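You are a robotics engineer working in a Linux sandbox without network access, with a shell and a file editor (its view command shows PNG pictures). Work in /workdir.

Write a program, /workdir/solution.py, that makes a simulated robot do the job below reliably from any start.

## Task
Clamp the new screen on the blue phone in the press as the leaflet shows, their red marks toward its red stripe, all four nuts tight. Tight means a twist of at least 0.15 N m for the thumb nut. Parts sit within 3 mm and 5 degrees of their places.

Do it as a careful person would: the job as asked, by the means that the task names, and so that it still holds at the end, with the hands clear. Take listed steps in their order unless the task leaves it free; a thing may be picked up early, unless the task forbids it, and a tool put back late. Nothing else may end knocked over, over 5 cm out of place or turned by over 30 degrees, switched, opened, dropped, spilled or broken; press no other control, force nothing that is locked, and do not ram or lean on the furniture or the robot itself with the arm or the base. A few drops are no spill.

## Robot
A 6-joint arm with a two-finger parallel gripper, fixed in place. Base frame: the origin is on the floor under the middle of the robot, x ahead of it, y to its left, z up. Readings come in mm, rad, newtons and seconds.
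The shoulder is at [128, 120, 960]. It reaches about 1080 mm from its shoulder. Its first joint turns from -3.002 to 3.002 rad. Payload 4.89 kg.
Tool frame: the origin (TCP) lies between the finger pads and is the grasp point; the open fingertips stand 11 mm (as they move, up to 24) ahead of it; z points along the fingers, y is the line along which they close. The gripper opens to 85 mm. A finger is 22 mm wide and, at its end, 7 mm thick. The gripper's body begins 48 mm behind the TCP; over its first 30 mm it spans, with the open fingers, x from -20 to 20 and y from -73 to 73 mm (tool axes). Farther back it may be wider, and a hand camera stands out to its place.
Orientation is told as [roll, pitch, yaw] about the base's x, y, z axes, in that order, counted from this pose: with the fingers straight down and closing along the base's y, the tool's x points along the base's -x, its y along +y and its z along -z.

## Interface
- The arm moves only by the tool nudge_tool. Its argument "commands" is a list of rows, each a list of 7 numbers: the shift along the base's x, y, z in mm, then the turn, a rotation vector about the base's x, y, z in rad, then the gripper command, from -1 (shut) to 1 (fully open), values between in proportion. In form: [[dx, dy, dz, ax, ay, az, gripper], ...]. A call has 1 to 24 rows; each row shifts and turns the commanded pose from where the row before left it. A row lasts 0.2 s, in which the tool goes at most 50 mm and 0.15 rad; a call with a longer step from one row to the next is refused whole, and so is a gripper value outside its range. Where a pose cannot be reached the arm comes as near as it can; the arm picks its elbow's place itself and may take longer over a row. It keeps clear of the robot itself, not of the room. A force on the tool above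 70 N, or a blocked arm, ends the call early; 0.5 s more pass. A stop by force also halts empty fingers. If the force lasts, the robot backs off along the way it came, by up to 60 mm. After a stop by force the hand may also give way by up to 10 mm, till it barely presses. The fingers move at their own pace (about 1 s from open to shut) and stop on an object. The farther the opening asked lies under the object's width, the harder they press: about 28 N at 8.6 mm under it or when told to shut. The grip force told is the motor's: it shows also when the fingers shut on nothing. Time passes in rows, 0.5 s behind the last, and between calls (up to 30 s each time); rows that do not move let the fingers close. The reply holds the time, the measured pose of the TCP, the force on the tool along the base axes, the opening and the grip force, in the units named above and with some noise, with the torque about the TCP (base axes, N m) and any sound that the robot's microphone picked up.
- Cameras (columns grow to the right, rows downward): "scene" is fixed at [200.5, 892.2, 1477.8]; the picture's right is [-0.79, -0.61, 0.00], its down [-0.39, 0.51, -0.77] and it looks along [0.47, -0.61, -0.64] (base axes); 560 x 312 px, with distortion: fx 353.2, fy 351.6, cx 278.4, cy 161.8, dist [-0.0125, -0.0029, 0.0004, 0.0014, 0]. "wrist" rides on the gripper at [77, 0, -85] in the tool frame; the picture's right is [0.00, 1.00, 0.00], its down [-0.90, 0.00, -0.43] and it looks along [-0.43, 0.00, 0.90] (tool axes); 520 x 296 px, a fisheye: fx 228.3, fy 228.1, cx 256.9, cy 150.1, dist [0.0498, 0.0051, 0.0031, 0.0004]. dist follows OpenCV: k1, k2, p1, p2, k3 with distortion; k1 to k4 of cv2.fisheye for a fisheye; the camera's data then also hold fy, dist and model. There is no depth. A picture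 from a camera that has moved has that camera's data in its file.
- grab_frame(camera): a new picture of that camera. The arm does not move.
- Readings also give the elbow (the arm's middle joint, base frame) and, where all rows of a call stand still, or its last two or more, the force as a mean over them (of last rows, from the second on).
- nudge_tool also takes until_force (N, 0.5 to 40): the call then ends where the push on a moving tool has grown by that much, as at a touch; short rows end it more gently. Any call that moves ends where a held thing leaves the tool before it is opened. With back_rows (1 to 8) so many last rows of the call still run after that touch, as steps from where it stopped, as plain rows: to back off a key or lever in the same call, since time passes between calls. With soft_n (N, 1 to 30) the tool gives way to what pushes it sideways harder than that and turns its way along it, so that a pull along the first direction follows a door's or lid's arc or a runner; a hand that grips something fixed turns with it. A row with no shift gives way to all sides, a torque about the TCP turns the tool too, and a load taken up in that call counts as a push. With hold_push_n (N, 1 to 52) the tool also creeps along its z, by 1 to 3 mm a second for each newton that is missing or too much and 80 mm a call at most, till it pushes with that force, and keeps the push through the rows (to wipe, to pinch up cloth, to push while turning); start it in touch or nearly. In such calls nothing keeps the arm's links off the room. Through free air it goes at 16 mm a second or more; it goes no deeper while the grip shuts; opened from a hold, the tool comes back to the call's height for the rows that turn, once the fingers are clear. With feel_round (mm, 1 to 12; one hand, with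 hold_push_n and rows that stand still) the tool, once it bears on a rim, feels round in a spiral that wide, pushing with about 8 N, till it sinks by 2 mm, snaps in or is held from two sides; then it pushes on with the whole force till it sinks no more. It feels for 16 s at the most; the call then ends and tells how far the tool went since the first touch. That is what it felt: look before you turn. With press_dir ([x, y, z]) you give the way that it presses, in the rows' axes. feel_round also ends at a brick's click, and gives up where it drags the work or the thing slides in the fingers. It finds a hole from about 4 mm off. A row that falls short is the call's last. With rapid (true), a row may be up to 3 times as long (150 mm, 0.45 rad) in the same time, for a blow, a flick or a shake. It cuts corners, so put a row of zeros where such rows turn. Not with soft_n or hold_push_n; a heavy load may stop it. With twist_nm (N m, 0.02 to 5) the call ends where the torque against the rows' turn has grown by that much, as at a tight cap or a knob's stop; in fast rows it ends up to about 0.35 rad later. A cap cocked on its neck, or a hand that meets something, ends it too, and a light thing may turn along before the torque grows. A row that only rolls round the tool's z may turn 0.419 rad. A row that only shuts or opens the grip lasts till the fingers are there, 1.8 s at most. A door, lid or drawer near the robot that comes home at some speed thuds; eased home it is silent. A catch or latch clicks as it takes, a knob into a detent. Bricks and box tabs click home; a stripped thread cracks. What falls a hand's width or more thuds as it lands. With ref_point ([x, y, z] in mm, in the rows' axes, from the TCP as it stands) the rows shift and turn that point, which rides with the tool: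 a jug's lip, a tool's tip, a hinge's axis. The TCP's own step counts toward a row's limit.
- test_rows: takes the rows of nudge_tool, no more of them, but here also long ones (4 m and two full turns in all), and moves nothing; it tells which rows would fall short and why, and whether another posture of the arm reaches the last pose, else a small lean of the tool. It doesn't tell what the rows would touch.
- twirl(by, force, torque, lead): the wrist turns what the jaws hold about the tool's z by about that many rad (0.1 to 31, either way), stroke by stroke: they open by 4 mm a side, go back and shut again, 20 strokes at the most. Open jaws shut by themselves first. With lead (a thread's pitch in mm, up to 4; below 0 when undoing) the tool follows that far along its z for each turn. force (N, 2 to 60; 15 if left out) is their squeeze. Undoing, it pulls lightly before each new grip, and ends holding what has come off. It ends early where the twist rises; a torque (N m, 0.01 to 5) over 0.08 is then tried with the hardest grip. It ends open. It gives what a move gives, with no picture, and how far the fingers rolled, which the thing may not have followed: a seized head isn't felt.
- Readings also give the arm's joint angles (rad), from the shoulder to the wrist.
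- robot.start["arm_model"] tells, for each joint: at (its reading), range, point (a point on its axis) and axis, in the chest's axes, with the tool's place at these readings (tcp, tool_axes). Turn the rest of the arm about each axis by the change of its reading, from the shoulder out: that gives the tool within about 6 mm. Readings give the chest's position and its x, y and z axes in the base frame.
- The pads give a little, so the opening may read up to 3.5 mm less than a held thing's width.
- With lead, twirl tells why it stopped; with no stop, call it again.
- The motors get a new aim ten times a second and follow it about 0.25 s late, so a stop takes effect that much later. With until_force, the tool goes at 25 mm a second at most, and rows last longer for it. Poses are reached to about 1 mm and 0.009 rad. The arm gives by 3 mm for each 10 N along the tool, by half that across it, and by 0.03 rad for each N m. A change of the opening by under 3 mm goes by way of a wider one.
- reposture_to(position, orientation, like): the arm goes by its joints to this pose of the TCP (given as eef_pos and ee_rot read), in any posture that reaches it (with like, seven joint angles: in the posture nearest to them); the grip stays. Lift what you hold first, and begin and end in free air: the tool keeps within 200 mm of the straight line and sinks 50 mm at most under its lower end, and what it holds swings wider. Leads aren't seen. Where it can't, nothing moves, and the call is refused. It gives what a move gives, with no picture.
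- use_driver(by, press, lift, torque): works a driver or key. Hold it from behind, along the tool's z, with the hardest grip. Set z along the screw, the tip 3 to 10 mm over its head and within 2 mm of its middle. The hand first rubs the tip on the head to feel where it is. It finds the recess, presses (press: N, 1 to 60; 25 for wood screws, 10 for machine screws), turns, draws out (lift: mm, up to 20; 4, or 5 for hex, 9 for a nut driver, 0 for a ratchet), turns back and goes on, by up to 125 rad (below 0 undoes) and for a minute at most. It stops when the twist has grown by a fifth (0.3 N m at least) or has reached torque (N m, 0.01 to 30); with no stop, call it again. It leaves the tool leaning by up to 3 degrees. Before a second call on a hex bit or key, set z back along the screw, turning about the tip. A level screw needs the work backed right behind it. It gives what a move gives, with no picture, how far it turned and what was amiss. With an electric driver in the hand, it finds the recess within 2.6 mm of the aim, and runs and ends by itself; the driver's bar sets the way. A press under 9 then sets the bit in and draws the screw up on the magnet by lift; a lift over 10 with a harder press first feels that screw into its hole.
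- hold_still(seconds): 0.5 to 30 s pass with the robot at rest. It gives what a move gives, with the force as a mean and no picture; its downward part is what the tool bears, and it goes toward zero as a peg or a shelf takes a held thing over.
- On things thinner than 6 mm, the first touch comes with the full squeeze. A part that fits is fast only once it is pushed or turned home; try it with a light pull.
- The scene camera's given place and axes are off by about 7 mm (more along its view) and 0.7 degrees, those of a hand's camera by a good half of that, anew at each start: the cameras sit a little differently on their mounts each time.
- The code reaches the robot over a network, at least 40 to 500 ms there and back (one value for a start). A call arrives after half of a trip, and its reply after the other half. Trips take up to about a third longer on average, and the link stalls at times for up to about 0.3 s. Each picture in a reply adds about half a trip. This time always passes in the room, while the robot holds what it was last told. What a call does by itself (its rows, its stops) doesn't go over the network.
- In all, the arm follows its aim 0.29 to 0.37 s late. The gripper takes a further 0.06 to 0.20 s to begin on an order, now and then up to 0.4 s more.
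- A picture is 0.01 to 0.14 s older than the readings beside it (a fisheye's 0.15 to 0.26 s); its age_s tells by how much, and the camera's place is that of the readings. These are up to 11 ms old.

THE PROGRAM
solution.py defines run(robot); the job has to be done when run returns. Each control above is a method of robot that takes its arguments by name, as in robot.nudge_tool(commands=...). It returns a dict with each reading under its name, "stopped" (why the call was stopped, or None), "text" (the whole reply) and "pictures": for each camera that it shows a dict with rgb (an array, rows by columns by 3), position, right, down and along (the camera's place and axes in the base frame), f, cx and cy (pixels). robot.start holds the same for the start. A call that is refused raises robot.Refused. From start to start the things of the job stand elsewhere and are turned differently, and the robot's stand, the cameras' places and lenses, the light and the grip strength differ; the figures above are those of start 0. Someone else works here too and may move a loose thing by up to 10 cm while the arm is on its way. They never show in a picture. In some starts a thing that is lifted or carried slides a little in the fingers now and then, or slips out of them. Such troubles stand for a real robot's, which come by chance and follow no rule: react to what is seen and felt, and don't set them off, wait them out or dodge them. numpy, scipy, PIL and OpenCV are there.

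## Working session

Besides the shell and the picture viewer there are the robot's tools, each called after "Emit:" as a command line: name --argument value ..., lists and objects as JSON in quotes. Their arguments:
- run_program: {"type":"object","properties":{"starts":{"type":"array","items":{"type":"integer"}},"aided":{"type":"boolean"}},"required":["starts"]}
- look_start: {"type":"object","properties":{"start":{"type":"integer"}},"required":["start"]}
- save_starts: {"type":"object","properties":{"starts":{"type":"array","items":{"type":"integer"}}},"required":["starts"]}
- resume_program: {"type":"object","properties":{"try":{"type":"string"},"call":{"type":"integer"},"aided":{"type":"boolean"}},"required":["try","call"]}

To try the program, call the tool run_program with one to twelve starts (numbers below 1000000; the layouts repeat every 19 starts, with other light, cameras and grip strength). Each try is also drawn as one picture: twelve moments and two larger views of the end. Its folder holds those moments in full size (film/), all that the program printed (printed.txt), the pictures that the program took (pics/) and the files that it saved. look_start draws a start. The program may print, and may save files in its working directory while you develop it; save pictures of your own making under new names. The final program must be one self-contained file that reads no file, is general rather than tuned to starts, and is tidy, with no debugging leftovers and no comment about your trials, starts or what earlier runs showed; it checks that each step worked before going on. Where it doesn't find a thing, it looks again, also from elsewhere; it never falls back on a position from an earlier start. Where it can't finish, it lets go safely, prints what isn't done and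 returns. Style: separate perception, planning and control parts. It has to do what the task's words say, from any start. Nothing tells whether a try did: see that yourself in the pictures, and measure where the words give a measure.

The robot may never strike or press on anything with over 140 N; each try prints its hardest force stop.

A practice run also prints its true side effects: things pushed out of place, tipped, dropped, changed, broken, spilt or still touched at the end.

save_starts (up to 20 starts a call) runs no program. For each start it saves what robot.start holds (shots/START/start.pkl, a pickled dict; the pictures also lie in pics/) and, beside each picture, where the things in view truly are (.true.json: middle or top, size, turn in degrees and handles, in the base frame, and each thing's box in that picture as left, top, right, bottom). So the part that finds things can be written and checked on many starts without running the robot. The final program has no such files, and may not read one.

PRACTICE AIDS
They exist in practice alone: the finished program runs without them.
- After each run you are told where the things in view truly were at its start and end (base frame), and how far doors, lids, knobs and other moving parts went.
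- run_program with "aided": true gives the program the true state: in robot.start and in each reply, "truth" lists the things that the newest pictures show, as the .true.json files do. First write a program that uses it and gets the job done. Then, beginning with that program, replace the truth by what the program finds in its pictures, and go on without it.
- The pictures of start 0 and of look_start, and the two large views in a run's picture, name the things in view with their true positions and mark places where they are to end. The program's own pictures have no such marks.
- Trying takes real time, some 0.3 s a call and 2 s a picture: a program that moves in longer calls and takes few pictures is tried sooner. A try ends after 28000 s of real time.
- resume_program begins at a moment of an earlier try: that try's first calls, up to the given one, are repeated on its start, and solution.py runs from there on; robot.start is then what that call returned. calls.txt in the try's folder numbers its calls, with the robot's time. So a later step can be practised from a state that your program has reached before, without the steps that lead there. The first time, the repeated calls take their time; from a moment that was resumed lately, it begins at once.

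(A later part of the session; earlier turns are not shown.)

```bash
cd /workdir && cat src/g_plan.py
```

```text
# ======================================================================================
# Planning
# ======================================================================================

PLAY = 8.0
PITCHES = (0, 7, -7, 13, -13, 19, -19, 25, -25, 31, -31)
HOVER = 45.0
LEAST_CLEARANCE = 1.2
GOOD_CLEARANCE = 6.0
TRAVEL_CLEARANCE = 10.0
TURNING_ROOM = 125.0
PUT_ASIDE_COST = 150.0
RETRY_COST = 60.0
IMPOSSIBLE = 1e4
# How far the hand can lean close to the bench, in degrees; at negative pitches the camera comes down.
LEAST_PITCH, MOST_PITCH, MOST_ROLL = -33, 54, 45
RESCUE_PITCHES = (0, 11, -11, 22, -22, 33, -33, 44, 54)
# How far the fingertips reach past the points that they pinch, and the cost of so small a hold.
BITES = ((9, 0), (6, 5), (4, 20), (2.5, 40))
TOUCH_DOWN = 4.0
DRAG = 30.0
# Pitches of the shut fingers, in degrees, and where along the hand's x their tips then press.
DRAG_CONTACTS = ((0, 0), (0, 9), (0, -9), (25, 11), (-25, -11), (45, 11))


class Reach:
    """Which hand poses the arm reaches, from the lengths of its links."""

    def __init__(self, start):
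        model = start["arm_model"]
        base, shoulder, _, elbow, wrist, bend, flange = np.array(model["point"])
        lateral = np.array(model["axis"][1])
        self.base = base + start["chest position"]
        self.length = sum(np.linalg.norm(np.cross(link, lateral)) for link in (elbow - shoulder, wrist - elbow))
        self.offset = (bend - base) @ lateral
        self.wrist_link = (bend - flange) @ model["axis"][5]
        self.hand_length = (model["tcp"] - bend) @ model["axis"][6]
        self.wrist_range = model["range"][6][1]

    def wrist_centre(self, hand):
        return transform(hand, (0, 0, self.hand_length)) - self.base

    def bearing(self, hand):
        """The angle of the first joint."""
        centre = self.wrist_centre(hand)
        return np.arctan2(centre[1], centre[0]) - np.arcsin(self.offset / np.linalg.norm(centre[:2]))

    def wound_yaw(self, hand):
        """The hand's yaw, counted the way that the last joint has to turn."""
        return self.bearing(hand) + wrap(yaw_of(hand) - self.bearing(hand))

    def covers(self, hand):
        """Whether the arm gets there with its forearm's end well above the hand."""
        bearing = self.bearing(hand)
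        lateral = np.array([-np.sin(bearing), np.cos(bearing), 0])
        outward = np.cross(lateral, hand[:3, 2])
        outward /= np.linalg.norm(outward)
        forearm_end = self.wrist_centre(hand) - self.offset * lateral - self.wrist_link * outward
        return (np.linalg.norm(forearm_end) < self.length - 12 and forearm_end[2] + self.base[2] > hand[2, 3] + 100
                and abs(wrap(yaw_of(hand) - bearing)) < self.wrist_range - 0.15)

    def pulled_in(self, hand):
        """The pose, moved toward the robot as far as is needed to reach it."""
        inward = (self.base - place_of(hand)) * [1, 1, 0]
        poses = (frame(*share * inward) @ hand for share in np.arange(0, 0.5, 0.01))
        return next((pose for pose in poses if self.covers(pose)), hand)

    def between(self, start, end, step, turn_step=0.12):
        """Evenly spaced poses from one pose to another."""
        ends = np.array([[*place_of(pose), self.wound_yaw(pose),
                          *Rotation.from_matrix(pose[:3, :3]).as_euler("xyz")[1::-1]] for pose in (start, end)])
        change = ends[1] - ends[0]
        count = int(np.ceil(max(np.linalg.norm(change[:3]) / step, np.abs(change[3:]).sum() / turn_step, 1)))
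        return [frame(*values) for values in np.linspace(*ends, count + 1)]


def walls(scene):
    """Blocks that the hand has to go round: the leaflet, and the wall behind it with its sill."""
    width, height = LEAFLET_SIZE
    leaning = scene.leaflet @ frame(pitch=LEAFLET_LEAN) @ frame(100, width / 2 - 4, -80)
    return [Block(leaning, (200, 2 * width, height + 85)),
            *(Block(scene.leaflet @ frame(depth + 100, 0, z), (200, 2000, 1000)) for depth, z in BACK_ROOM)]


def clutter(scene, without=None):
    """Blocks that the hand can go over: the bench, the mats, the press and the parts."""
    return [*scene.floors, *scene.risers,
            *(Block(scene.press @ peg, PEG_SIZE) for peg in PEGS),
            *(Block(scene.press @ frame(x, y), STUD_SIZE) for x, y in STUDS),
            *(thing.block for thing in scene.things if thing is not without)]


def obstacles(scene, without=None):
    return walls(scene) + clutter(scene, without)


@lru_cache
def hand_points(*gaps):
    """Points that outline the hand with its fingers at each of these gaps."""
    points = np.vstack([fill_in(solid, 4) for gap in gaps for solid in finger_solids(gap)]
                       + [fill_in(solid, 10) for solid in UPPER_HAND + [PALM]])
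    return points[np.unique(np.round(points / 3), axis=0, return_index=True)[1]]


@lru_cache
def part_points(kind):
    return fill_in(prism(rectangle(*kind.size[:2]), 0, kind.size[2]), 5)


def clearance(hand, points, blocks, enough=25.0):
    """The least distance from points that ride with the hand to the blocks."""
    points = transform(hand, points)
    least = enough
    for block in blocks:
        if block.distances(place_of(hand)) < 140 + max(block.top - hand[2, 3], 0):
            low = points[points[:, 2] < block.top + least]
            least = block.distances(low).min(initial=least)
    return least


def above(blocks, z):
    return [block for block in blocks if block.top > z + 1]


def clearance_cost(hand, width, underside, blocks):
    """The cost of closing or opening the fingers round a part here; what lies under the part doesn't count."""
    room = GOOD_CLEARANCE
    for back in (0, HOVER):
        room = clearance(backed(hand, back), hand_points(width, width + PLAY), above(blocks, underside + back), room)
        if room < LEAST_CLEARANCE:
            return IMPOSSIBLE
    return 3 * (GOOD_CLEARANCE - room)


def yaw_cost(hand):
    """The camera does best on the robot's side."""
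    return 1.5 * abs(yaw_of(hand))


@dataclass
class Grasp:
    """The hand's pose in a part's frame, and the part's pose in the hand once the pads have squared it."""
    hand: np.ndarray
    in_hand: np.ndarray
    width: float
    cost: float


def overhang(kind, in_hand):
    """How far the fingertips reach below a held part."""
    half = kind.size[1] / 2
    tips = box((-11, 11), (-half - 7, half + 7), (-fingertip(2 * half),))
    return -transform(inverse(in_hand), tips)[:, 2].min()


def closing_turns(kind):
    """The turns about a part's z at which the fingers close across its width."""
    count = {STOP: 4, WASHER: 24, NUT: 24}.get(kind, 2)
    return np.arange(count) * FULL_TURN / count


@lru_cache
def grasps_of(kind):
    """All the ways to hold an upright part of a kind, the plainest first."""
    width, grasps = kind.size[1], []
    for turn, tip, shift, pitch, roll in itertools.product(closing_turns(kind), kind.tips, kind.shifts, PITCHES, kind.rolls):
        cost = abs(pitch) + 4 * abs(roll) + abs(shift) + 3 * (tip - kind.tips[0])
        pitch, roll = np.radians([pitch, roll])
        if kind is STOP:
            shift += STOP_HOLE * (np.cos(turn) + np.sin(turn))
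        height = tip + 11 * abs(np.sin(pitch)) + ((width + PLAY) / 2 + 7) * abs(np.sin(roll))
        at_tips = frame(yaw=turn) @ frame(shift, 0, height, 0, pitch)
        sunk = frame(z=fingertip(width) - width / 2 * abs(np.sin(roll)))
        hand = at_tips @ frame(roll=roll) @ frame(z=fingertip(width))
        grasps.append(Grasp(hand, inverse(at_tips @ sunk), width, cost))
    return sorted(grasps, key=lambda grasp: grasp.cost)


def righting(in_hand):
    """The hand's attitude that holds a part most nearly upright, of those that it can take close to the bench."""
    pitch, roll = np.meshgrid(np.arange(LEAST_PITCH, MOST_PITCH + 1), np.arange(-MOST_ROLL, MOST_ROLL + 1))
    possible = np.hypot(pitch / np.where(pitch < 0, LEAST_PITCH, MOST_PITCH), roll / MOST_ROLL) <= 1
    pitch, roll = np.radians(pitch[possible]), np.radians(roll[possible])
    best = np.argmax(np.c_[-np.sin(pitch), np.cos(pitch) * np.sin(roll), np.cos(pitch) * np.cos(roll)] @ in_hand[:3, 2])
    return frame(pitch=pitch[best], roll=roll[best])


def pinches(kind):
    """Yields the lines along which a part can be pinched: direction, length and the middles of parallel lines."""
    length, width, height = kind.size
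    core = {STOP: (STOP_HOLE, STOP_HOLE, 8), NUT: (0, 0, 11)}.get(kind, (0, 0, height / 2))
    along = np.arange(-48, 49, 12) if length > OPEN else [0]
    across = (0, 20, -20) if width > 40 else [0]
    for turn in closing_turns(kind)[::1 if kind.period else 2]:
        direction = frame(yaw=turn)[:3, 1]
        yield direction, width, box(along, [0], [0]) + core - (direction @ core) * direction
    for sign in (1, -1):
        yield np.array([0, 0, sign]), height, box(along, across, [height / 2]) + (*core[:2], 0)


def rescue_grasps(thing):
    """Ways to take a part however it lies, those first that hold it best and let the hand set it most upright."""
    grasps = []
    for direction, width, middles in pinches(thing.kind):
        line = thing.pose[:3, :3] @ direction
        yaw, slope = np.arctan2(-line[0], line[1]), np.degrees(np.arcsin(np.clip(line[2], -1, 1)))
        rolls = {np.sign(slope) * max(abs(slope) - askew, 0) for askew in (0, 10, 20, 30)}
        for roll, pitch in itertools.product([roll for roll in rolls if abs(roll) <= MOST_ROLL], RESCUE_PITCHES):
            square, turned = (inverse(thing.pose) @ frame(yaw=yaw, roll=np.radians(angle)) @ frame(pitch=np.radians(pitch))
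                              for angle in (slope, roll))
            askew = abs(slope - roll)
            left = np.degrees(tilt_of(righting(inverse(square)) @ inverse(square)))
            for middle, slide, (bite, risk) in itertools.product(middles, (0, 7, -7), BITES):
                depth = frame(slide, 0, fingertip(width) - bite)
                hand = at_place(turned, middle) @ raised(depth, -width / 2 * np.sin(np.radians(askew)))
                cost = risk + 1.5 * askew + abs(slide) + 0.4 * (abs(pitch) + abs(slope) + abs(middle[0])) + max(left - 10, 0)
                grasps.append(Grasp(hand, inverse(at_place(square, middle) @ depth), width, cost))
    return sorted(grasps, key=lambda grasp: grasp.cost)


def alike_poses(kind, pose):
    """The poses in which a part looks just as in this one."""
    return [pose @ frame(yaw=turn) for turn in np.arange(0, FULL_TURN - 0.01, kind.period or FULL_TURN / 12)]


class Planner:
    """Chooses parts, grasps, places to let go and ways between them."""

    def __init__(self, scene, reach):
        self.scene, self.reach = scene, reach
        self.tried = []

    def visit_cost(self, hand, width, underside, blocks):
        """The cost of coming down to a hand pose round a part."""
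        if not (self.reach.covers(hand) and self.reach.covers(backed(hand, HOVER + 15))):
            return IMPOSSIBLE
        return clearance_cost(hand, width, underside, blocks) + yaw_cost(hand)

    def retry_cost(self, hand):
        """The cost of closing the fingers where they have closed before."""
        def tips(pose):
            return transform(pose, (0, 0, -20))

        return RETRY_COST * sum(np.linalg.norm(tips(hand) - tips(other)) < 7 and abs(hand[:3, 1] @ other[:3, 1]) > 0.94
                                for other in self.tried)

    def seating_cost(self, kind, in_hand, goal, blocks=None):
        """The cost of bringing a held part to a pose in the press. A nut has to be held on the hand's axis."""
        if kind is NUT and (tilt_of(in_hand) > 0.07 or np.linalg.norm(in_hand[:2, 3]) > 1.6):
            return IMPOSSIBLE
        return self.visit_cost(goal @ inverse(in_hand), kind.size[1], goal[2, 3], blocks or obstacles(self.scene))

    def seating(self, in_hand, seat, blocks=None):
        """The least cost of putting a held part in its seat, with the part's pose there."""
        def least_cost(goal):
            return yaw_cost(goal @ inverse(in_hand))

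        best = IMPOSSIBLE, None
        for goal in sorted(alike_poses(seat.kind, self.scene.press @ seat.pose), key=least_cost):
            if least_cost(goal) < best[0]:
                cost = self.seating_cost(seat.kind, in_hand, goal, blocks)
                best = (cost, goal) if cost < best[0] else best
        return best

    def best_grasps(self, thing, seats):
        """For each seat the cheapest grasp with its cost, which includes setting the part down once on the way."""
        blocks = obstacles(self.scene, without=thing)
        best = [(IMPOSSIBLE, None)] * len(seats)
        for grasp in grasps_of(thing.kind):
            if grasp.cost >= max(entry[0] for entry in best):
                break
            hand = thing.pose @ grasp.hand
            picking = grasp.cost + self.retry_cost(hand) + self.visit_cost(hand, grasp.width, thing.pose[2, 3], blocks)
            for index, seat in enumerate(seats):
                if picking < best[index][0]:
                    cost = picking + min(self.seating(grasp.in_hand, seat, blocks)[0], PUT_ASIDE_COST)
                    if cost < best[index][0]:
                        best[index] = cost, grasp
        return best

    def mounting_move(self, things, seats):
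        """The upright part that is easiest to mount, with its grasp and its seat, or None."""
        options = [self.best_grasps(thing, seats) for thing in things]
        pairs = zip(*linear_sum_assignment([[entry[0] for entry in row] for row in options]))
        row, column = min(pairs, key=lambda pair: options[pair[0]][pair[1]][0])
        grasp = options[row][column][1]
        return grasp and (things[row], grasp, seats[column])

    def rescuing_move(self, thing):
        """The part with a grasp that takes it from where it has fallen, and no seat; or None."""
        blocks, least, best = obstacles(self.scene, without=thing), IMPOSSIBLE, None
        for grasp in rescue_grasps(thing):
            if grasp.cost >= least:
                break
            hand = thing.pose @ grasp.hand
            cost = grasp.cost + self.retry_cost(hand)
            if cost < least:
                cost += self.visit_cost(backed(hand, TOUCH_DOWN), grasp.width, -np.inf, blocks)
            if cost < least and clearance(hand, hand_points(grasp.width + 20), [thing.block]) > 0:
                least, best = cost, grasp
        return best and (thing, best, None)

    def next_move(self, seats):
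        """The part to take next with its grasp and its seat, or None. Parts that are in the way come first."""
        things = self.scene.loose(seats[0].kind)
        odd = [thing for thing in things if not thing.upright]
        for group in (odd, list(filter(self.scene.is_on_press, things)), things):
            upright = [thing for thing in group if thing.upright]
            move = (upright and self.mounting_move(upright, seats)) or next(filter(None, map(self.rescuing_move, group)), None)
            if move:
                return move
        return None

    def dragging(self, thing):
        """The hand poses between which shut fingers, pressed on a part, draw it into the open; or None."""
        body = transform(thing.pose, thing.kind.body)
        blocks = above(obstacles(self.scene, without=thing), body[:, 2].min() + 1)
        top, turns = place_of(raised(thing.middle, thing.kind.size[2] / 2)), np.radians(np.arange(-180, 180, 30))

        def is_free(hand):
            return self.visit_cost(hand, 0, -np.inf, blocks) < IMPOSSIBLE

        hands = list(filter(is_free, (frame(*top, yaw, np.radians(pitch)) @ frame(-contact, 0, fingertip(0))
                                      for pitch, contact in DRAG_CONTACTS for yaw in sorted(turns, key=abs))))
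        options = []
        for way in (DRAG * frame(yaw=turn)[:3, 0] for turn in turns):
            rooms = [clearance(frame(*share * way), body, blocks) for share in np.linspace(0, 1, 5)]
            hand = next((hand for hand in hands if is_free(frame(*way / 2) @ hand) and is_free(frame(*way) @ hand)), None)
            if hand is not None and min(rooms) > min(rooms[0], 0) - 1:
                end = frame(*way) @ hand
                options.append((self.retry_cost(end) + 0.2 * apart(end, self.scene.press) - sum(rooms), (hand, end)))
        return min(options, key=lambda option: option[0], default=(0, None))[1]

    def free_places(self, kind, on_risers):
        """Poses where a part can lie: on the risers for parts of its size, then among the parts' places on the bench."""
        scene = self.scene
        risers = [home.pose for home in scene.homes if on_risers and home.kind.size[:2] == kind.size[:2]
                  and home.pose[2, 3] > scene.bench + 6]
        on_bench = np.array([home.pose[:2, 3] for home in scene.homes if home.pose[2, 3] < scene.bench + 6]
                            + [scene.press[:2, 3]], np.float32)
        area = cv2.convexHull(on_bench)
        spots = [frame(*point, yaw) for point in level_grid(on_bench.min(0), on_bench.max(0), scene.bench, 10).reshape(-1, 3)
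                 if cv2.pointPolygonTest(area, point[:2].tolist(), True) > 0 for yaw in (0, np.pi / 2)]
        middle = scene.press @ frame(-120, -110)
        return sorted(risers, key=lambda pose: pose[0, 3]) + sorted(spots, key=lambda pose: apart(pose, middle))

    def putting_aside(self, held, width):
        """The hand pose that sets a held part down, as upright as it can, where it can be taken afresh; or None."""
        kind, blocks = held.kind, obstacles(self.scene)
        lying = righting(held.pose) @ held.pose
        lying = kind.laid(frame(yaw=-yaw_of(lying)) @ lying)
        places = self.free_places(kind, on_risers=tilt_of(lying) < 0.2)
        for room, place in itertools.product((22, 14, 7), places):
            if clearance(place, part_points(kind), above(blocks, place[2, 3])) > room:
                turns = [place, place @ frame(yaw=np.pi)] if kind.period else alike_poses(kind, place)
                hands = [pose @ lying @ inverse(held.pose) for pose in turns]
                costs = [self.visit_cost(hand, width, place[2, 3], blocks) for hand in hands]
                if min(costs) < IMPOSSIBLE and self.reach.covers(frame(*place_of(place) + (0, 0, 80))):
                    return hands[np.argmin(costs)]
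        return None

    def close_poses(self, thing):
        """Hand poses for a close look at a thing."""
        blocks = obstacles(self.scene)
        poses = map(self.reach.pulled_in, circling_poses(place_of(thing.middle), 90)[::2])
        return [pose for pose in poses if clearance(pose, hand_points(OPEN), blocks) > TRAVEL_CLEARANCE]

    def headroom(self, pose, points):
        """How far the hand has to rise from a pose to be clear of the press and the parts."""
        blocks = clutter(self.scene)
        return next((lift for lift in range(0, 150, 6) if clearance(
            raised(pose, lift), points, blocks, TRAVEL_CLEARANCE) >= TRAVEL_CLEARANCE), 150)

    def hop(self, start, end, points, step):
        """Three legs of poses: up from the start, over all that lies between, and down to the end."""
        poses = self.reach.between(start, end, step)
        needs = np.array([self.headroom(pose, points) for pose in poses])
        index = np.arange(len(poses))
        lifts = (needs - 12 * np.maximum(np.abs(index[:, None] - index) - 1, 0)).max(1)
        lifts = np.minimum(np.maximum.accumulate(lifts), np.maximum.accumulate(lifts[::-1])[::-1])
        poses = [raised(pose, lift) for pose, lift in zip(poses, lifts)]
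        return [self.reach.between(start, poses[0], step), poses, self.reach.between(poses[-1], end, step)]

    def drawn_back(self, pose, points):
        """Two stations on the way from a pose to where the hand is free to turn: back from the leaflet, then upright."""
        leaflet = self.scene.leaflet
        depth = max(place_of(inverse(leaflet) @ pose)[0] + TURNING_ROOM, 0)
        back = frame(*-depth * leaflet[:3, 0]) @ pose
        stations = [raised(pose, self.headroom(pose, points)) for pose in (back, frame(*place_of(back), yaw_of(back)))]
        return [stations[0], self.reach.pulled_in(stations[1])]

    def route(self, start, end, points, step):
        """The legs of a way for the hand, whose outline the points give."""
        legs, blocks = self.hop(start, end, points, step), walls(self.scene)
        if not all(self.reach.covers(pose) and clearance(pose, points, blocks) > TRAVEL_CLEARANCE for pose in legs[1]):
            stations = [start, *self.drawn_back(start, points), *self.drawn_back(end, points)[::-1], end]
            legs = [leg for pair in zip(stations, stations[1:]) for leg in self.hop(*pair, points, step)]
        return [leg[1:] for leg in legs if not np.allclose(leg[0], leg[-1], atol=0.012)]


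def survey_poses(middle, yaw=0.0):
    """Hand poses from which the camera sees the whole work area round a point."""
    spots = [(-100, 230), (10, 170), (10, 0), (-110, 40), (-110, -140), (20, -150), (60, -300), (-100, -310)]
    return [frame(middle[0] + x, middle[1] + y, middle[2] + 190, yaw) for x, y in spots]


def circling_poses(middle, distance=120):
    """Hand poses from which the camera sees a point closely from many sides."""
    sides = [(-90, 0, 0), (-90, -25, 0), (0, 0, 25), (0, 0, 0), (0, 0, -25), (90, -25, 0), (90, 0, 0), (150, 0, 0)]
    return [frame(*middle, 0, pitch, roll) @ frame(yaw=yaw) @ frame(25, 0, distance) for yaw, pitch, roll in np.radians(sides)]
```

```bash
cd /workdir && cat src/c_view.py src/d_search.py
```

```text
# ======================================================================================
# Perception: cameras and edge fitting
# ======================================================================================


class View:
    """One picture with its camera. A hand camera's view also knows what the fingers hide."""

    def __init__(self, picture, hand=None, gap=None):
        self.rgb = picture["rgb"].astype(np.float32)
        self.focal = np.array([picture["f"], picture.get("fy", picture["f"])])
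        self.centre = np.array([picture["cx"], picture["cy"]])
        self.dist = np.array(picture.get("dist", np.zeros(5)), float)
        self.fisheye = picture.get("model") == "fisheye"
        axes = np.array([picture["right"], picture["down"], picture["along"]]).T
        self.told = np.eye(4)
        self.told[:3, :3] = Rotation.from_matrix(axes).as_matrix()
        self.told[:3, 3] = picture["position"]
        self.hand, self.gap = hand, gap
        self.set_mount(np.zeros(6))

    def set_mount(self, mount):
        """Correct the told camera pose by the camera's offset on its mount."""
        self.pose = self.told @ twist(mount)
        self.clear = np.zeros(self.rgb.shape[:2], np.uint8)
        self.clear[3:-3, 3:-3] = 1
        if self.hand is None:
            return
        self.clear &= cv2.circle(np.zeros_like(self.clear), self.centre.astype(int), int(1.1 * self.focal[0]), 1, -1)
        hidden = np.zeros_like(self.clear)
        for solid in finger_solids(self.gap) + [PALM]:
            pixels = self.project(transform(self.hand, fill_in(solid, 20)))
            cv2.fillConvexPoly(hidden, cv2.convexHull(np.round(pixels).astype(np.int32)), 1)
        margin = 5 if np.any(mount) else 25
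        self.clear[cv2.dilate(hidden, np.ones((margin, margin), np.uint8)) > 0] = 0

    def project(self, points):
        local = (np.asarray(points, float) - place_of(self.pose)) @ self.pose[:3, :3]
        k = self.dist
        if self.fisheye:
            radius = np.hypot(local[..., 0], local[..., 1]) + 1e-9
            angle = np.arctan2(radius, local[..., 2])
            square = angle * angle
            scale = angle * (1 + square * (k[0] + square * (k[1] + square * (k[2] + square * k[3])))) / radius
            flat = local[..., :2] * scale[..., None]
        else:
            flat = local[..., :2] / np.maximum(local[..., 2:], 1e-3)
            square = np.minimum((flat ** 2).sum(-1, keepdims=True), 2.0)
            flat = flat * (1 + square * (k[0] + square * k[1]))
        return flat * self.focal + self.centre

    def sees(self, pixels):
        """Which of the pixels lie in the picture and aren't hidden by the fingers."""
        cols = np.clip(np.round(pixels[..., 0]), 0, self.clear.shape[1] - 1).astype(int)
        rows = np.clip(np.round(pixels[..., 1]), 0, self.clear.shape[0] - 1).astype(int)
        return self.clear[rows, cols] > 0

    def sample(self, pixels):
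        pixels = pixels.astype(np.float32)
        return cv2.remap(self.rgb, pixels[..., 0], pixels[..., 1], cv2.INTER_CUBIC,
                         borderMode=cv2.BORDER_REPLICATE)

    def colours(self, points):
        """Colours at those of the points that are in sight."""
        pixels = self.project(points)
        return self.sample(pixels[None])[0][self.sees(pixels)]


def outline_points(view, kind, pose):
    """Points along a part's outlines as this view sees them.

    Returns, for each edge that shows, the edge with its points and tangents in the part's frame.
    """
    to_camera = inverse(view.pose) @ pose

    def flatten(points):
        local = transform(to_camera, points)
        return local[:, :2] / np.maximum(local[:, 2:], 1.0) * view.focal[0]

    eye = place_of(inverse(to_camera))
    edges = [edge for edge in kind.edges
             if edge.solid or edge.facing * (eye[2] - edge.corners[0, 2]) > 0.25 * np.linalg.norm(eye)]
    hulls = []
    for edge in edges:
        flat = flatten(edge.corners).astype(np.float32)
        order = cv2.convexHull(flat, returnPoints=False).ravel()
        hulls.append((edge.corners[order], flat[order]))
    found = []
    for edge, (corners, flat) in zip(edges, hulls):
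        spans = np.roll(corners, -1, axis=0) - corners
        lengths = np.linalg.norm(view.project(transform(pose, corners + spans))
                                 - view.project(transform(pose, corners)), axis=1)
        counts = np.clip((lengths / 2.5).astype(int), 1, 40)
        side = np.repeat(np.arange(len(corners)), counts)
        shares = np.concatenate([(np.arange(count) + 1) / (count + 1) for count in counts])
        points = corners[side] + shares[:, None] * spans[side]
        keep = lengths[side] > 0.3
        for other, (_, around) in zip(edges, hulls):
            if other is not edge and edge.solid and other.solid:
                along = np.roll(around, -1, axis=0) - around
                along /= np.linalg.norm(along, axis=1, keepdims=True) + 1e-9
                offset = flatten(points)[:, None] - around
                keep &= (along[:, 0] * offset[..., 1] - along[:, 1] * offset[..., 0]).min(1) < 0.05
        tangents = spans[side] / (np.linalg.norm(spans[side], axis=1, keepdims=True) + 1e-9)
        found.append((edge, points[keep], tangents[keep]))
    return found


@dataclass
class Matches:
    """Outline points of one part paired with the edges that one view shows next to them."""
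    view: View
    points: np.ndarray
    pixels: np.ndarray
    normals: np.ndarray
    strength: np.ndarray
    edge_index: np.ndarray
    share_seen: float

    def errors(self, pose):
        return ((self.view.project(transform(pose, self.points)) - self.pixels) * self.normals).sum(1)

    def rates(self, pose, pivot):
        """How the errors change as the part shifts along and turns about the pivot's axes."""
        points = transform(pose, self.points)
        moved = self.view.project(points[:, None] + 0.01 * pivot[:3, :3].T) - self.view.project(points)[:, None]
        shift = (moved * self.normals[:, None]).sum(2) / 0.01
        return np.c_[shift, np.cross(transform(inverse(pivot), points), shift)]


def match_edges(view, kind, pose, reach):
    """Search up to reach pixels across a part's outlines for the edges in the picture."""
    step = 0.25
    offsets = np.arange(-reach - 2, reach + 2 + step / 2, step)
    nearness = np.exp(-0.5 * (offsets / (1.2 * reach)) ** 2) * (np.abs(offsets) <= reach)
    columns, total = [], 0
    for index, (edge, points, tangents) in enumerate(outline_points(view, kind, pose)):
        total += len(points)
        pixels = view.project(transform(pose, points))
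        along = view.project(transform(pose, points + 0.1 * tangents)) - pixels
        normals = along[:, ::-1] * [1, -1] / (np.linalg.norm(along, axis=1, keepdims=True) + 1e-9)
        seen = view.sees(pixels) & view.sees(pixels + 2 * normals) & view.sees(pixels - 2 * normals)
        if not seen.any():
            continue
        points, pixels, normals = points[seen], pixels[seen], normals[seen]
        probes = pixels[:, None] + offsets[None, :, None] * normals[:, None]
        profiles = view.sample(probes) @ np.array(edge.mixes, np.float32).T
        slopes = gaussian_filter1d(profiles, 0.7 / step, axis=1, order=1, mode="nearest") / step
        response = -edge.sign * slopes[..., 0] if edge.sign else np.linalg.norm(slopes, axis=2)
        peaks = (response >= np.roll(response, 1, 1)) & (response >= np.roll(response, -1, 1))
        score = np.maximum(response, 0) * peaks * nearness * view.sees(probes)
        best = np.clip(score.argmax(1), 1, len(offsets) - 2)
        rows = np.arange(len(best))
        before, peak, after = (response[rows, best + shift] for shift in (-1, 0, 1))
        shift = np.clip(0.5 * (after - before) / np.maximum(2 * peak - before - after, 1e-6), -1, 1)
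        found = pixels + (offsets[best] + shift * step)[:, None] * normals
        columns.append((points, found, normals, peak * (score[rows, best] > 0), np.full(len(best), index)))
    if not columns:
        return None
    joined = [np.concatenate(column) for column in zip(*columns)]
    return Matches(view, *joined, share_seen=len(joined[0]) / total)


@dataclass(eq=False)
class Thing:
    """A part at a pose, with how well the pictures bore that pose out, and its seat once it is mounted."""
    kind: Kind
    pose: np.ndarray
    support: float = 0.0
    share_seen: float = 0.0
    seat: Seat = None
    resting: bool = True

    @property
    def merit(self):
        """A pose in which it would rest on a level is likelier than one that needs a prop."""
        return self.support - 0.08 * (not self.resting)

    @property
    def middle(self):
        return self.pose @ frame(z=self.kind.size[2] / 2)

    @property
    def block(self):
        return Block(self.pose, self.kind.size)

    @property
    def upright(self):
        return tilt_of(self.pose) < 0.1


ON_BENCH = (30, 30, 0, 0, 0, 1)
ANY_HEIGHT = (30, 30, 30, 0, 0, 1)
ANY_POSE = (30, 30, 30, 0.3, 0.3, 1)
IN_FINGERS = (2, 0.5, 1, 0, 0.05, 0.02)
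MOUNT_SPREAD = (5, 5, 9, 0.01, 0.01, 0.01)
BLUR_SPREAD = 0.3
WEAKEST_EDGE = 2.5
FAIR_SUPPORT, GOOD_SUPPORT = 0.6, 0.7


def fit(things, views, spread=ON_BENCH, reaches=(6, 3, 2), axes=None, mount=None):
    """Move the things until their outlines lie on the edges in the views.

    spread tells how far a thing may be off along and about each of its axes (or the given
    axes); 0 fixes that freedom. With mount, the camera's offset is fitted too, and returned.
    Each thing's seventh unknown is the amount by which blur swells its outline.
    """
    first = [thing.pose for thing in things]
    pivots = [pose if axes is None else at_place(axes, place_of(pose)) for pose in first]
    scale = np.concatenate([(*spread[:5], spread[5] * bool(thing.kind.period), BLUR_SPREAD) for thing in things]
                           + [np.multiply(MOUNT_SPREAD, mount is not None)])
    state = np.r_[np.zeros(7 * len(things)), np.zeros(6) if mount is None else mount]
    free = scale > 0
    pairs = []
    for reach in reaches:
        pairs = [(index, match) for index, thing in enumerate(things) for view in views
                 if (match := match_edges(view, thing.kind, thing.pose, reach))]
        for slack in np.linspace(reach / 2, max(0.35, reach / 6), 5):
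            normal = np.diag(0.25 / np.where(free, scale, 1) ** 2)
            pull = normal @ state
            for index, match in pairs:
                own = slice(7 * index, 7 * index + 7)
                pose = things[index].pose
                errors = match.errors(pose) + state[own][6]
                rates = np.zeros((len(errors), len(state)))
                rates[:, own] = np.c_[match.rates(pose, at_place(pivots[index], place_of(pose))), np.ones(len(errors))]
                if mount is not None:
                    rates[:, -6:] = -match.rates(pose, match.view.pose)
                weights = np.clip(match.strength / 10, 0, 1) ** 2 * (match.strength > WEAKEST_EDGE)
                weighted = rates.T * weights / (1 + (errors / slack) ** 2)
                normal, pull = normal + weighted @ rates, pull + weighted @ errors
            state[free] -= np.linalg.solve(normal[np.ix_(free, free)], pull[free])
            for index, thing in enumerate(things):
                change = twist(state[7 * index:7 * index + 6])
                thing.pose = pivots[index] @ change @ inverse(pivots[index]) @ first[index]
            for view in views if mount is not None else ():
                view.set_mount(state[-6:])
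    for index, thing in enumerate(things):
        own = [match for owner, match in pairs if owner == index]
        good = [(np.abs(match.errors(thing.pose) + state[7 * index + 6]) < 1) & (match.strength > WEAKEST_EDGE)
                for match in own]
        thing.support = float(np.concatenate(good).mean()) if own else 0.0
        thing.share_seen = max((match.share_seen for match in own), default=0.0)
    return None if mount is None else state[-6:]


# ======================================================================================
# Perception: searching for the things
# ======================================================================================

LAYER = 4.0


def level_grid(low, high, z, cell):
    """Points of a level rectangle, indexed by x and y."""
    xs, ys = np.meshgrid(np.arange(low[0], high[0], cell), np.arange(low[1], high[1], cell), indexing="ij")
    return np.dstack([xs, ys, np.full_like(xs, z)])


def top_view(view, grid):
    """The picture as if it were painted on the grid, and which cells it covers."""
    pixels = view.project(grid)
    ahead = (grid - place_of(view.pose)) @ view.pose[:3, 2] > 0
    return view.sample(pixels), view.sees(pixels) & ahead


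def spot_pad(view, z):
    """Where the yellow pad on its teal mat would be if it lay at this height, or None."""
    cell = 4.0
    grid = level_grid((100, -1100), (1300, 1100), z, cell)
    rgb, seen = top_view(view, grid)
    count, labels = cv2.connectedComponents((is_yellow(rgb) & seen).astype(np.uint8))
    teal, best, best_score = is_teal(rgb) & seen, None, 0.1
    for label in range(1, count):
        blob = labels == label
        size = blob.sum() * cell ** 2 / (PAD.size[0] * PAD.size[1])
        if 0.3 < size < 3:
            around = (cv2.dilate(blob.astype(np.uint8), np.ones((11, 11), np.uint8)) > 0) & ~blob
            score = teal[around].mean() * min(size, 1 / size)
            if score > best_score:
                best, best_score = grid[blob].mean(0), score
    return best


def edge_field(views, grid, mixes, sign):
    """Outward direction and sureness of the edges that the views agree on in the grid's plane.

    The numbers are complex. With sign 0, edges of either sign count and the angles are doubled.
    """
    total, weights = np.zeros(grid.shape[:2], np.complex64), 1e-9
    for view in views:
        rgb, seen = top_view(view, grid)
        planes = cv2.GaussianBlur(rgb, (0, 0), 0.8) @ np.array(mixes, np.float32).T
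        slopes = np.gradient(planes, axis=0) + 1j * np.gradient(planes, axis=1)
        if sign:
            sureness = -sign * slopes[..., 0] / (np.abs(slopes[..., 0]) + WEAKEST_EDGE)
        else:
            sureness = (slopes ** 2).sum(-1) / ((np.abs(slopes) ** 2).sum(-1) + WEAKEST_EDGE ** 2)
        sight = place_of(view.pose) - grid
        weight = np.abs(sight[..., 2]) ** 3 / (sight ** 2).sum(-1) ** 2
        weight *= cv2.erode(seen.astype(np.uint8), np.ones((3, 3)))
        total, weights = total + weight * sureness, weights + weight
    return (total / weights).astype(np.complex64)


def template(kind, attitude):
    """A part's outlines from straight above, in level layers.

    Yields the mixes, sign and height of each piece with its points, its normals (both as complex
    numbers) and its weight. A solid's top may be lighter or darker than its sides, so its sign is left open.
    """
    overhead = View(dict(rgb=np.zeros((1, 1, 3)), f=1e5 / kind.size[0], cx=0, cy=0,
                         position=(0, 0, 1000), right=(1, 0, 0), down=(0, -1, 0), along=(0, 0, -1)))
    outlines = outline_points(overhead, kind, attitude)
    total = sum(np.sqrt(len(points)) for _, points, _ in outlines)
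    for edge, points, tangents in outlines:
        points = transform(attitude, points)
        normals = 1j * np.exp(1j * np.angle(tangents @ attitude[:3, :3].T @ [1, 1j, 0]))
        layers = np.round(points[:, 2] / LAYER) * LAYER
        for z in np.unique(layers):
            yield ((edge.mixes, 0 if edge.solid else edge.sign, z), points[layers == z] @ [1, 1j, 0],
                   normals[layers == z], 1 / (total * np.sqrt(len(points))))


class Matcher:
    """Slides a kind's outlines over the edges that the views show within a rectangle."""

    def __init__(self, kind, views, low, high):
        self.kind, self.views, self.spectra = kind, views, {}
        self.cell = float(np.clip(kind.size[0] / 45, 1.25, 3))
        margin = 0.6 * kind.size[0]
        self.grid = level_grid(np.subtract(low, margin), np.add(high, margin), 0, self.cell)
        self.outside = ((self.grid[..., :2] < low) | (self.grid[..., :2] > high)).any(-1)
        self.shape = [cv2.getOptimalDFTSize(size) for size in self.outside.shape]

    def spectrum(self, mixes, sign, z):
        key = mixes, sign, round(z)
        if key not in self.spectra:
            self.spectra[key] = fft2(edge_field(self.views, self.grid + (0, 0, z), mixes, sign), self.shape)
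        return self.spectra[key]

    def kernels(self, pieces, yaw):
        kernels = {key: np.zeros(self.shape, np.complex64) for key, *_ in pieces}
        for key, points, normals, weight in pieces:
            cells = np.round(points * np.exp(1j * yaw) / self.cell)
            np.add.at(kernels[key], (cells.real.astype(int), cells.imag.astype(int)),
                      weight * (normals * np.exp(1j * yaw)) ** (1 if key[1] else 2))
        return {key: fft2(kernel).conj() for key, kernel in kernels.items()}

    def likely_poses(self, heights, angles=(0, 0)):
        """Yields scores and poses, the best first, for the part lying at these angles at one of the heights."""
        attitude = self.kind.lying(angles)
        period = FULL_TURN if abs(attitude[2, 2]) < 0.99 else self.kind.period
        tried = list(itertools.product(np.arange(0, period or 1e-3, 3.0 * self.cell / self.kind.size[0]), heights))
        pieces = list(template(self.kind, attitude))
        best, chosen = np.full(self.outside.shape, -1.0), np.zeros(self.outside.shape, int)
        for index, (yaw, height) in enumerate(tried):
            if height == heights[0]:
                kernels = self.kernels(pieces, yaw)
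            score = ifft2(sum(self.spectrum(mixes, sign, z + height) * kernel for (mixes, sign, z), kernel in kernels.items()))
            score = score.real[:best.shape[0], :best.shape[1]]
            chosen[score > best], best = index, np.maximum(best, score)
        best[self.outside] = -1
        while best.max() > -1:
            peak = np.unravel_index(best.argmax(), best.shape)
            yaw, height = tried[chosen[peak]]
            yield float(best[peak]), frame(*self.grid[peak][:2], height, yaw) @ attitude
            best[np.linalg.norm(self.grid - self.grid[peak], axis=-1) < 0.8 * self.kind.size[1]] = -1


def best_match(kind, views, middle, half):
    """The score and pose of the best match for a level part within a square round a point."""
    return next(Matcher(kind, views, middle[:2] - half, middle[:2] + half).likely_poses([middle[2]]))


def best_views(views, pose, count=5):
    """The views that show a place from nearest and most nearly from above."""
    place = place_of(pose)

    def merit(view):
        sight = place_of(view.pose) - place
        return view.sees(view.project(place + box((-9, 9), (-9, 9), (9,)))).mean() * sight[2] / (sight @ sight)

    return sorted((view for view in views if merit(view) > 0), key=merit, reverse=True)[:count]


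def find_leaflet(views, press):
    """The foot of the leaflet behind the press: the views agree on its print only in its true plane."""
    def face(foot, half_width, cell):
        sheet = level_grid((15, -half_width), (130, half_width), 0, cell)
        return edge_field(views, transform(foot @ frame(pitch=LEAFLET_LEAN - np.pi / 2), sheet), BRIGHT, 1)

    def agreement(foot):
        return (np.abs(face(foot, 180, 3)) ** 2).mean()

    foot = press @ frame(PRESS.size[0] / 2 + 60, 0, -PRESS.size[2])
    for changes in ([frame(x) for x in range(-60, 100, 4)], [frame(yaw=yaw / 100) for yaw in range(-16, 17, 2)],
                    [frame(x) for x in range(-6, 7)], [frame(yaw=yaw / 200) for yaw in range(-3, 4)]):
        foot = max((foot @ change for change in changes), key=agreement)
    cell, span = 2, round(LEAFLET_SIZE[0] / 2)
    sides = np.abs(face(foot, LEAFLET_SIZE[0] / 2 + 100, cell).imag.mean(0))
    shifts = np.arange(-100, 100, cell)
    return foot @ frame(y=shifts[np.argmax(sides[:-span] * sides[span:] * np.exp(-0.5 * (shifts / 50) ** 2))])


def sight_line_at(view, point, z):
    """Where the camera's line of sight through a point has the height z."""
    eye = place_of(view.pose)
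    return eye + (point - eye) * (z - eye[2]) / (point[2] - eye[2])


def find_press(views, spotter, spot):
    """The press and the pad beside it, given a spot that lay in line with the pad in one view."""
    matches = [best_match(PAD, views, sight_line_at(spotter, spot, z), 60) for z in np.arange(-150, 150, 10) + spot[2]]
    pad = max(matches, key=lambda match: match[0])[1]
    score, press = best_match(PRESS, views, place_of(pad), 320)
    things = [Thing(PRESS, press), Thing(PAD, pad)]
    fit(things, views, ANY_HEIGHT)
    return things if score > 0.5 and all(has_colour(thing, views) for thing in things) else None


def calibrate(views, landmarks):
    """The hand camera's offset on its mount, from how the landmarks show in views from all sides."""
    return fit(landmarks, views, ANY_HEIGHT, (16, 11, 7, 4, 2, 2), mount=np.zeros(6))


def has_colour(thing, views):
    """Whether a thing has its kind's colours; glare may spoil them in most of the views."""
    def shows(test, patch):
        samples = [view.colours(transform(thing.pose, patch)) for view in views]
        votes = [test(np.median(colours, axis=0)) for colours in samples if len(colours)]
        return bool(votes) and np.mean(votes) > 0.3

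    return all(shows(*colour) for colour in thing.kind.colours)


def measure(kind, pose, views, levels):
    """The thing near a pose. Unless the views say otherwise it rests on one of the levels, a function of its pose."""
    free = Thing(kind, pose, resting=False)
    fit([free], views, ANY_POSE, (8, 5, 3, 2))
    options = [free]
    for start, attitude, z in itertools.product((free.pose, pose), map(kind.lying, kind.rests), levels(free.middle)):
        under = start @ inverse(attitude)
        if abs(z - under[2, 3]) < 9 and tilt_of(under) < 0.3:
            thing = Thing(kind, frame(*sight_line_at(views[0], place_of(under), z), yaw_of(under)) @ attitude)
            fit([thing], views, ON_BENCH, (4, 2), axes=np.eye(4))
            if start is free.pose and np.abs(transform(start, kind.body) - transform(thing.pose, kind.body))[:, 2].max() < 2.5:
                return thing
            options.append(thing)
    return max(options, key=lambda thing: thing.merit)


def track(thing, view):
    """The thing as a close view shows it, or None if it isn't there."""
    seen = replace(thing)
    fit([seen], [view], ON_BENCH, (6, 3, 2), axes=np.eye(4))
    return seen if seen.support > FAIR_SUPPORT and seen.share_seen > 0.3 else None


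def find_in_hand(kind, view, in_hand):
    """A held part's pose in the hand frame. The pads centre it, but it may have slid or swung between them."""
    sags, swings, tries = (0, -4), (0, 0.12, -0.12), []
    if kind is WASHER:
        kind, sags, swings = replace(kind, edges=kind.edges[:1]), (0,), (0,)
    for slide, sag, swing in itertools.product((0, 4, -4), sags, swings):
        thing = Thing(kind, view.hand @ at_place(frame(pitch=swing) @ in_hand, place_of(in_hand) + [slide, 0, sag]))
        fit([thing], [view], IN_FINGERS, (4, 2), axes=view.hand)
        tries.append((thing.support - (0.06 if tries else 0), thing))
        if tries[0][0] > 0.85:
            break
    best = max(tries, key=lambda entry: entry[0])[1]
    seen = inverse(view.hand) @ best.pose
    return replace(best, pose=at_place(seen, place_of(seen) * [1, 0, 1]))
```

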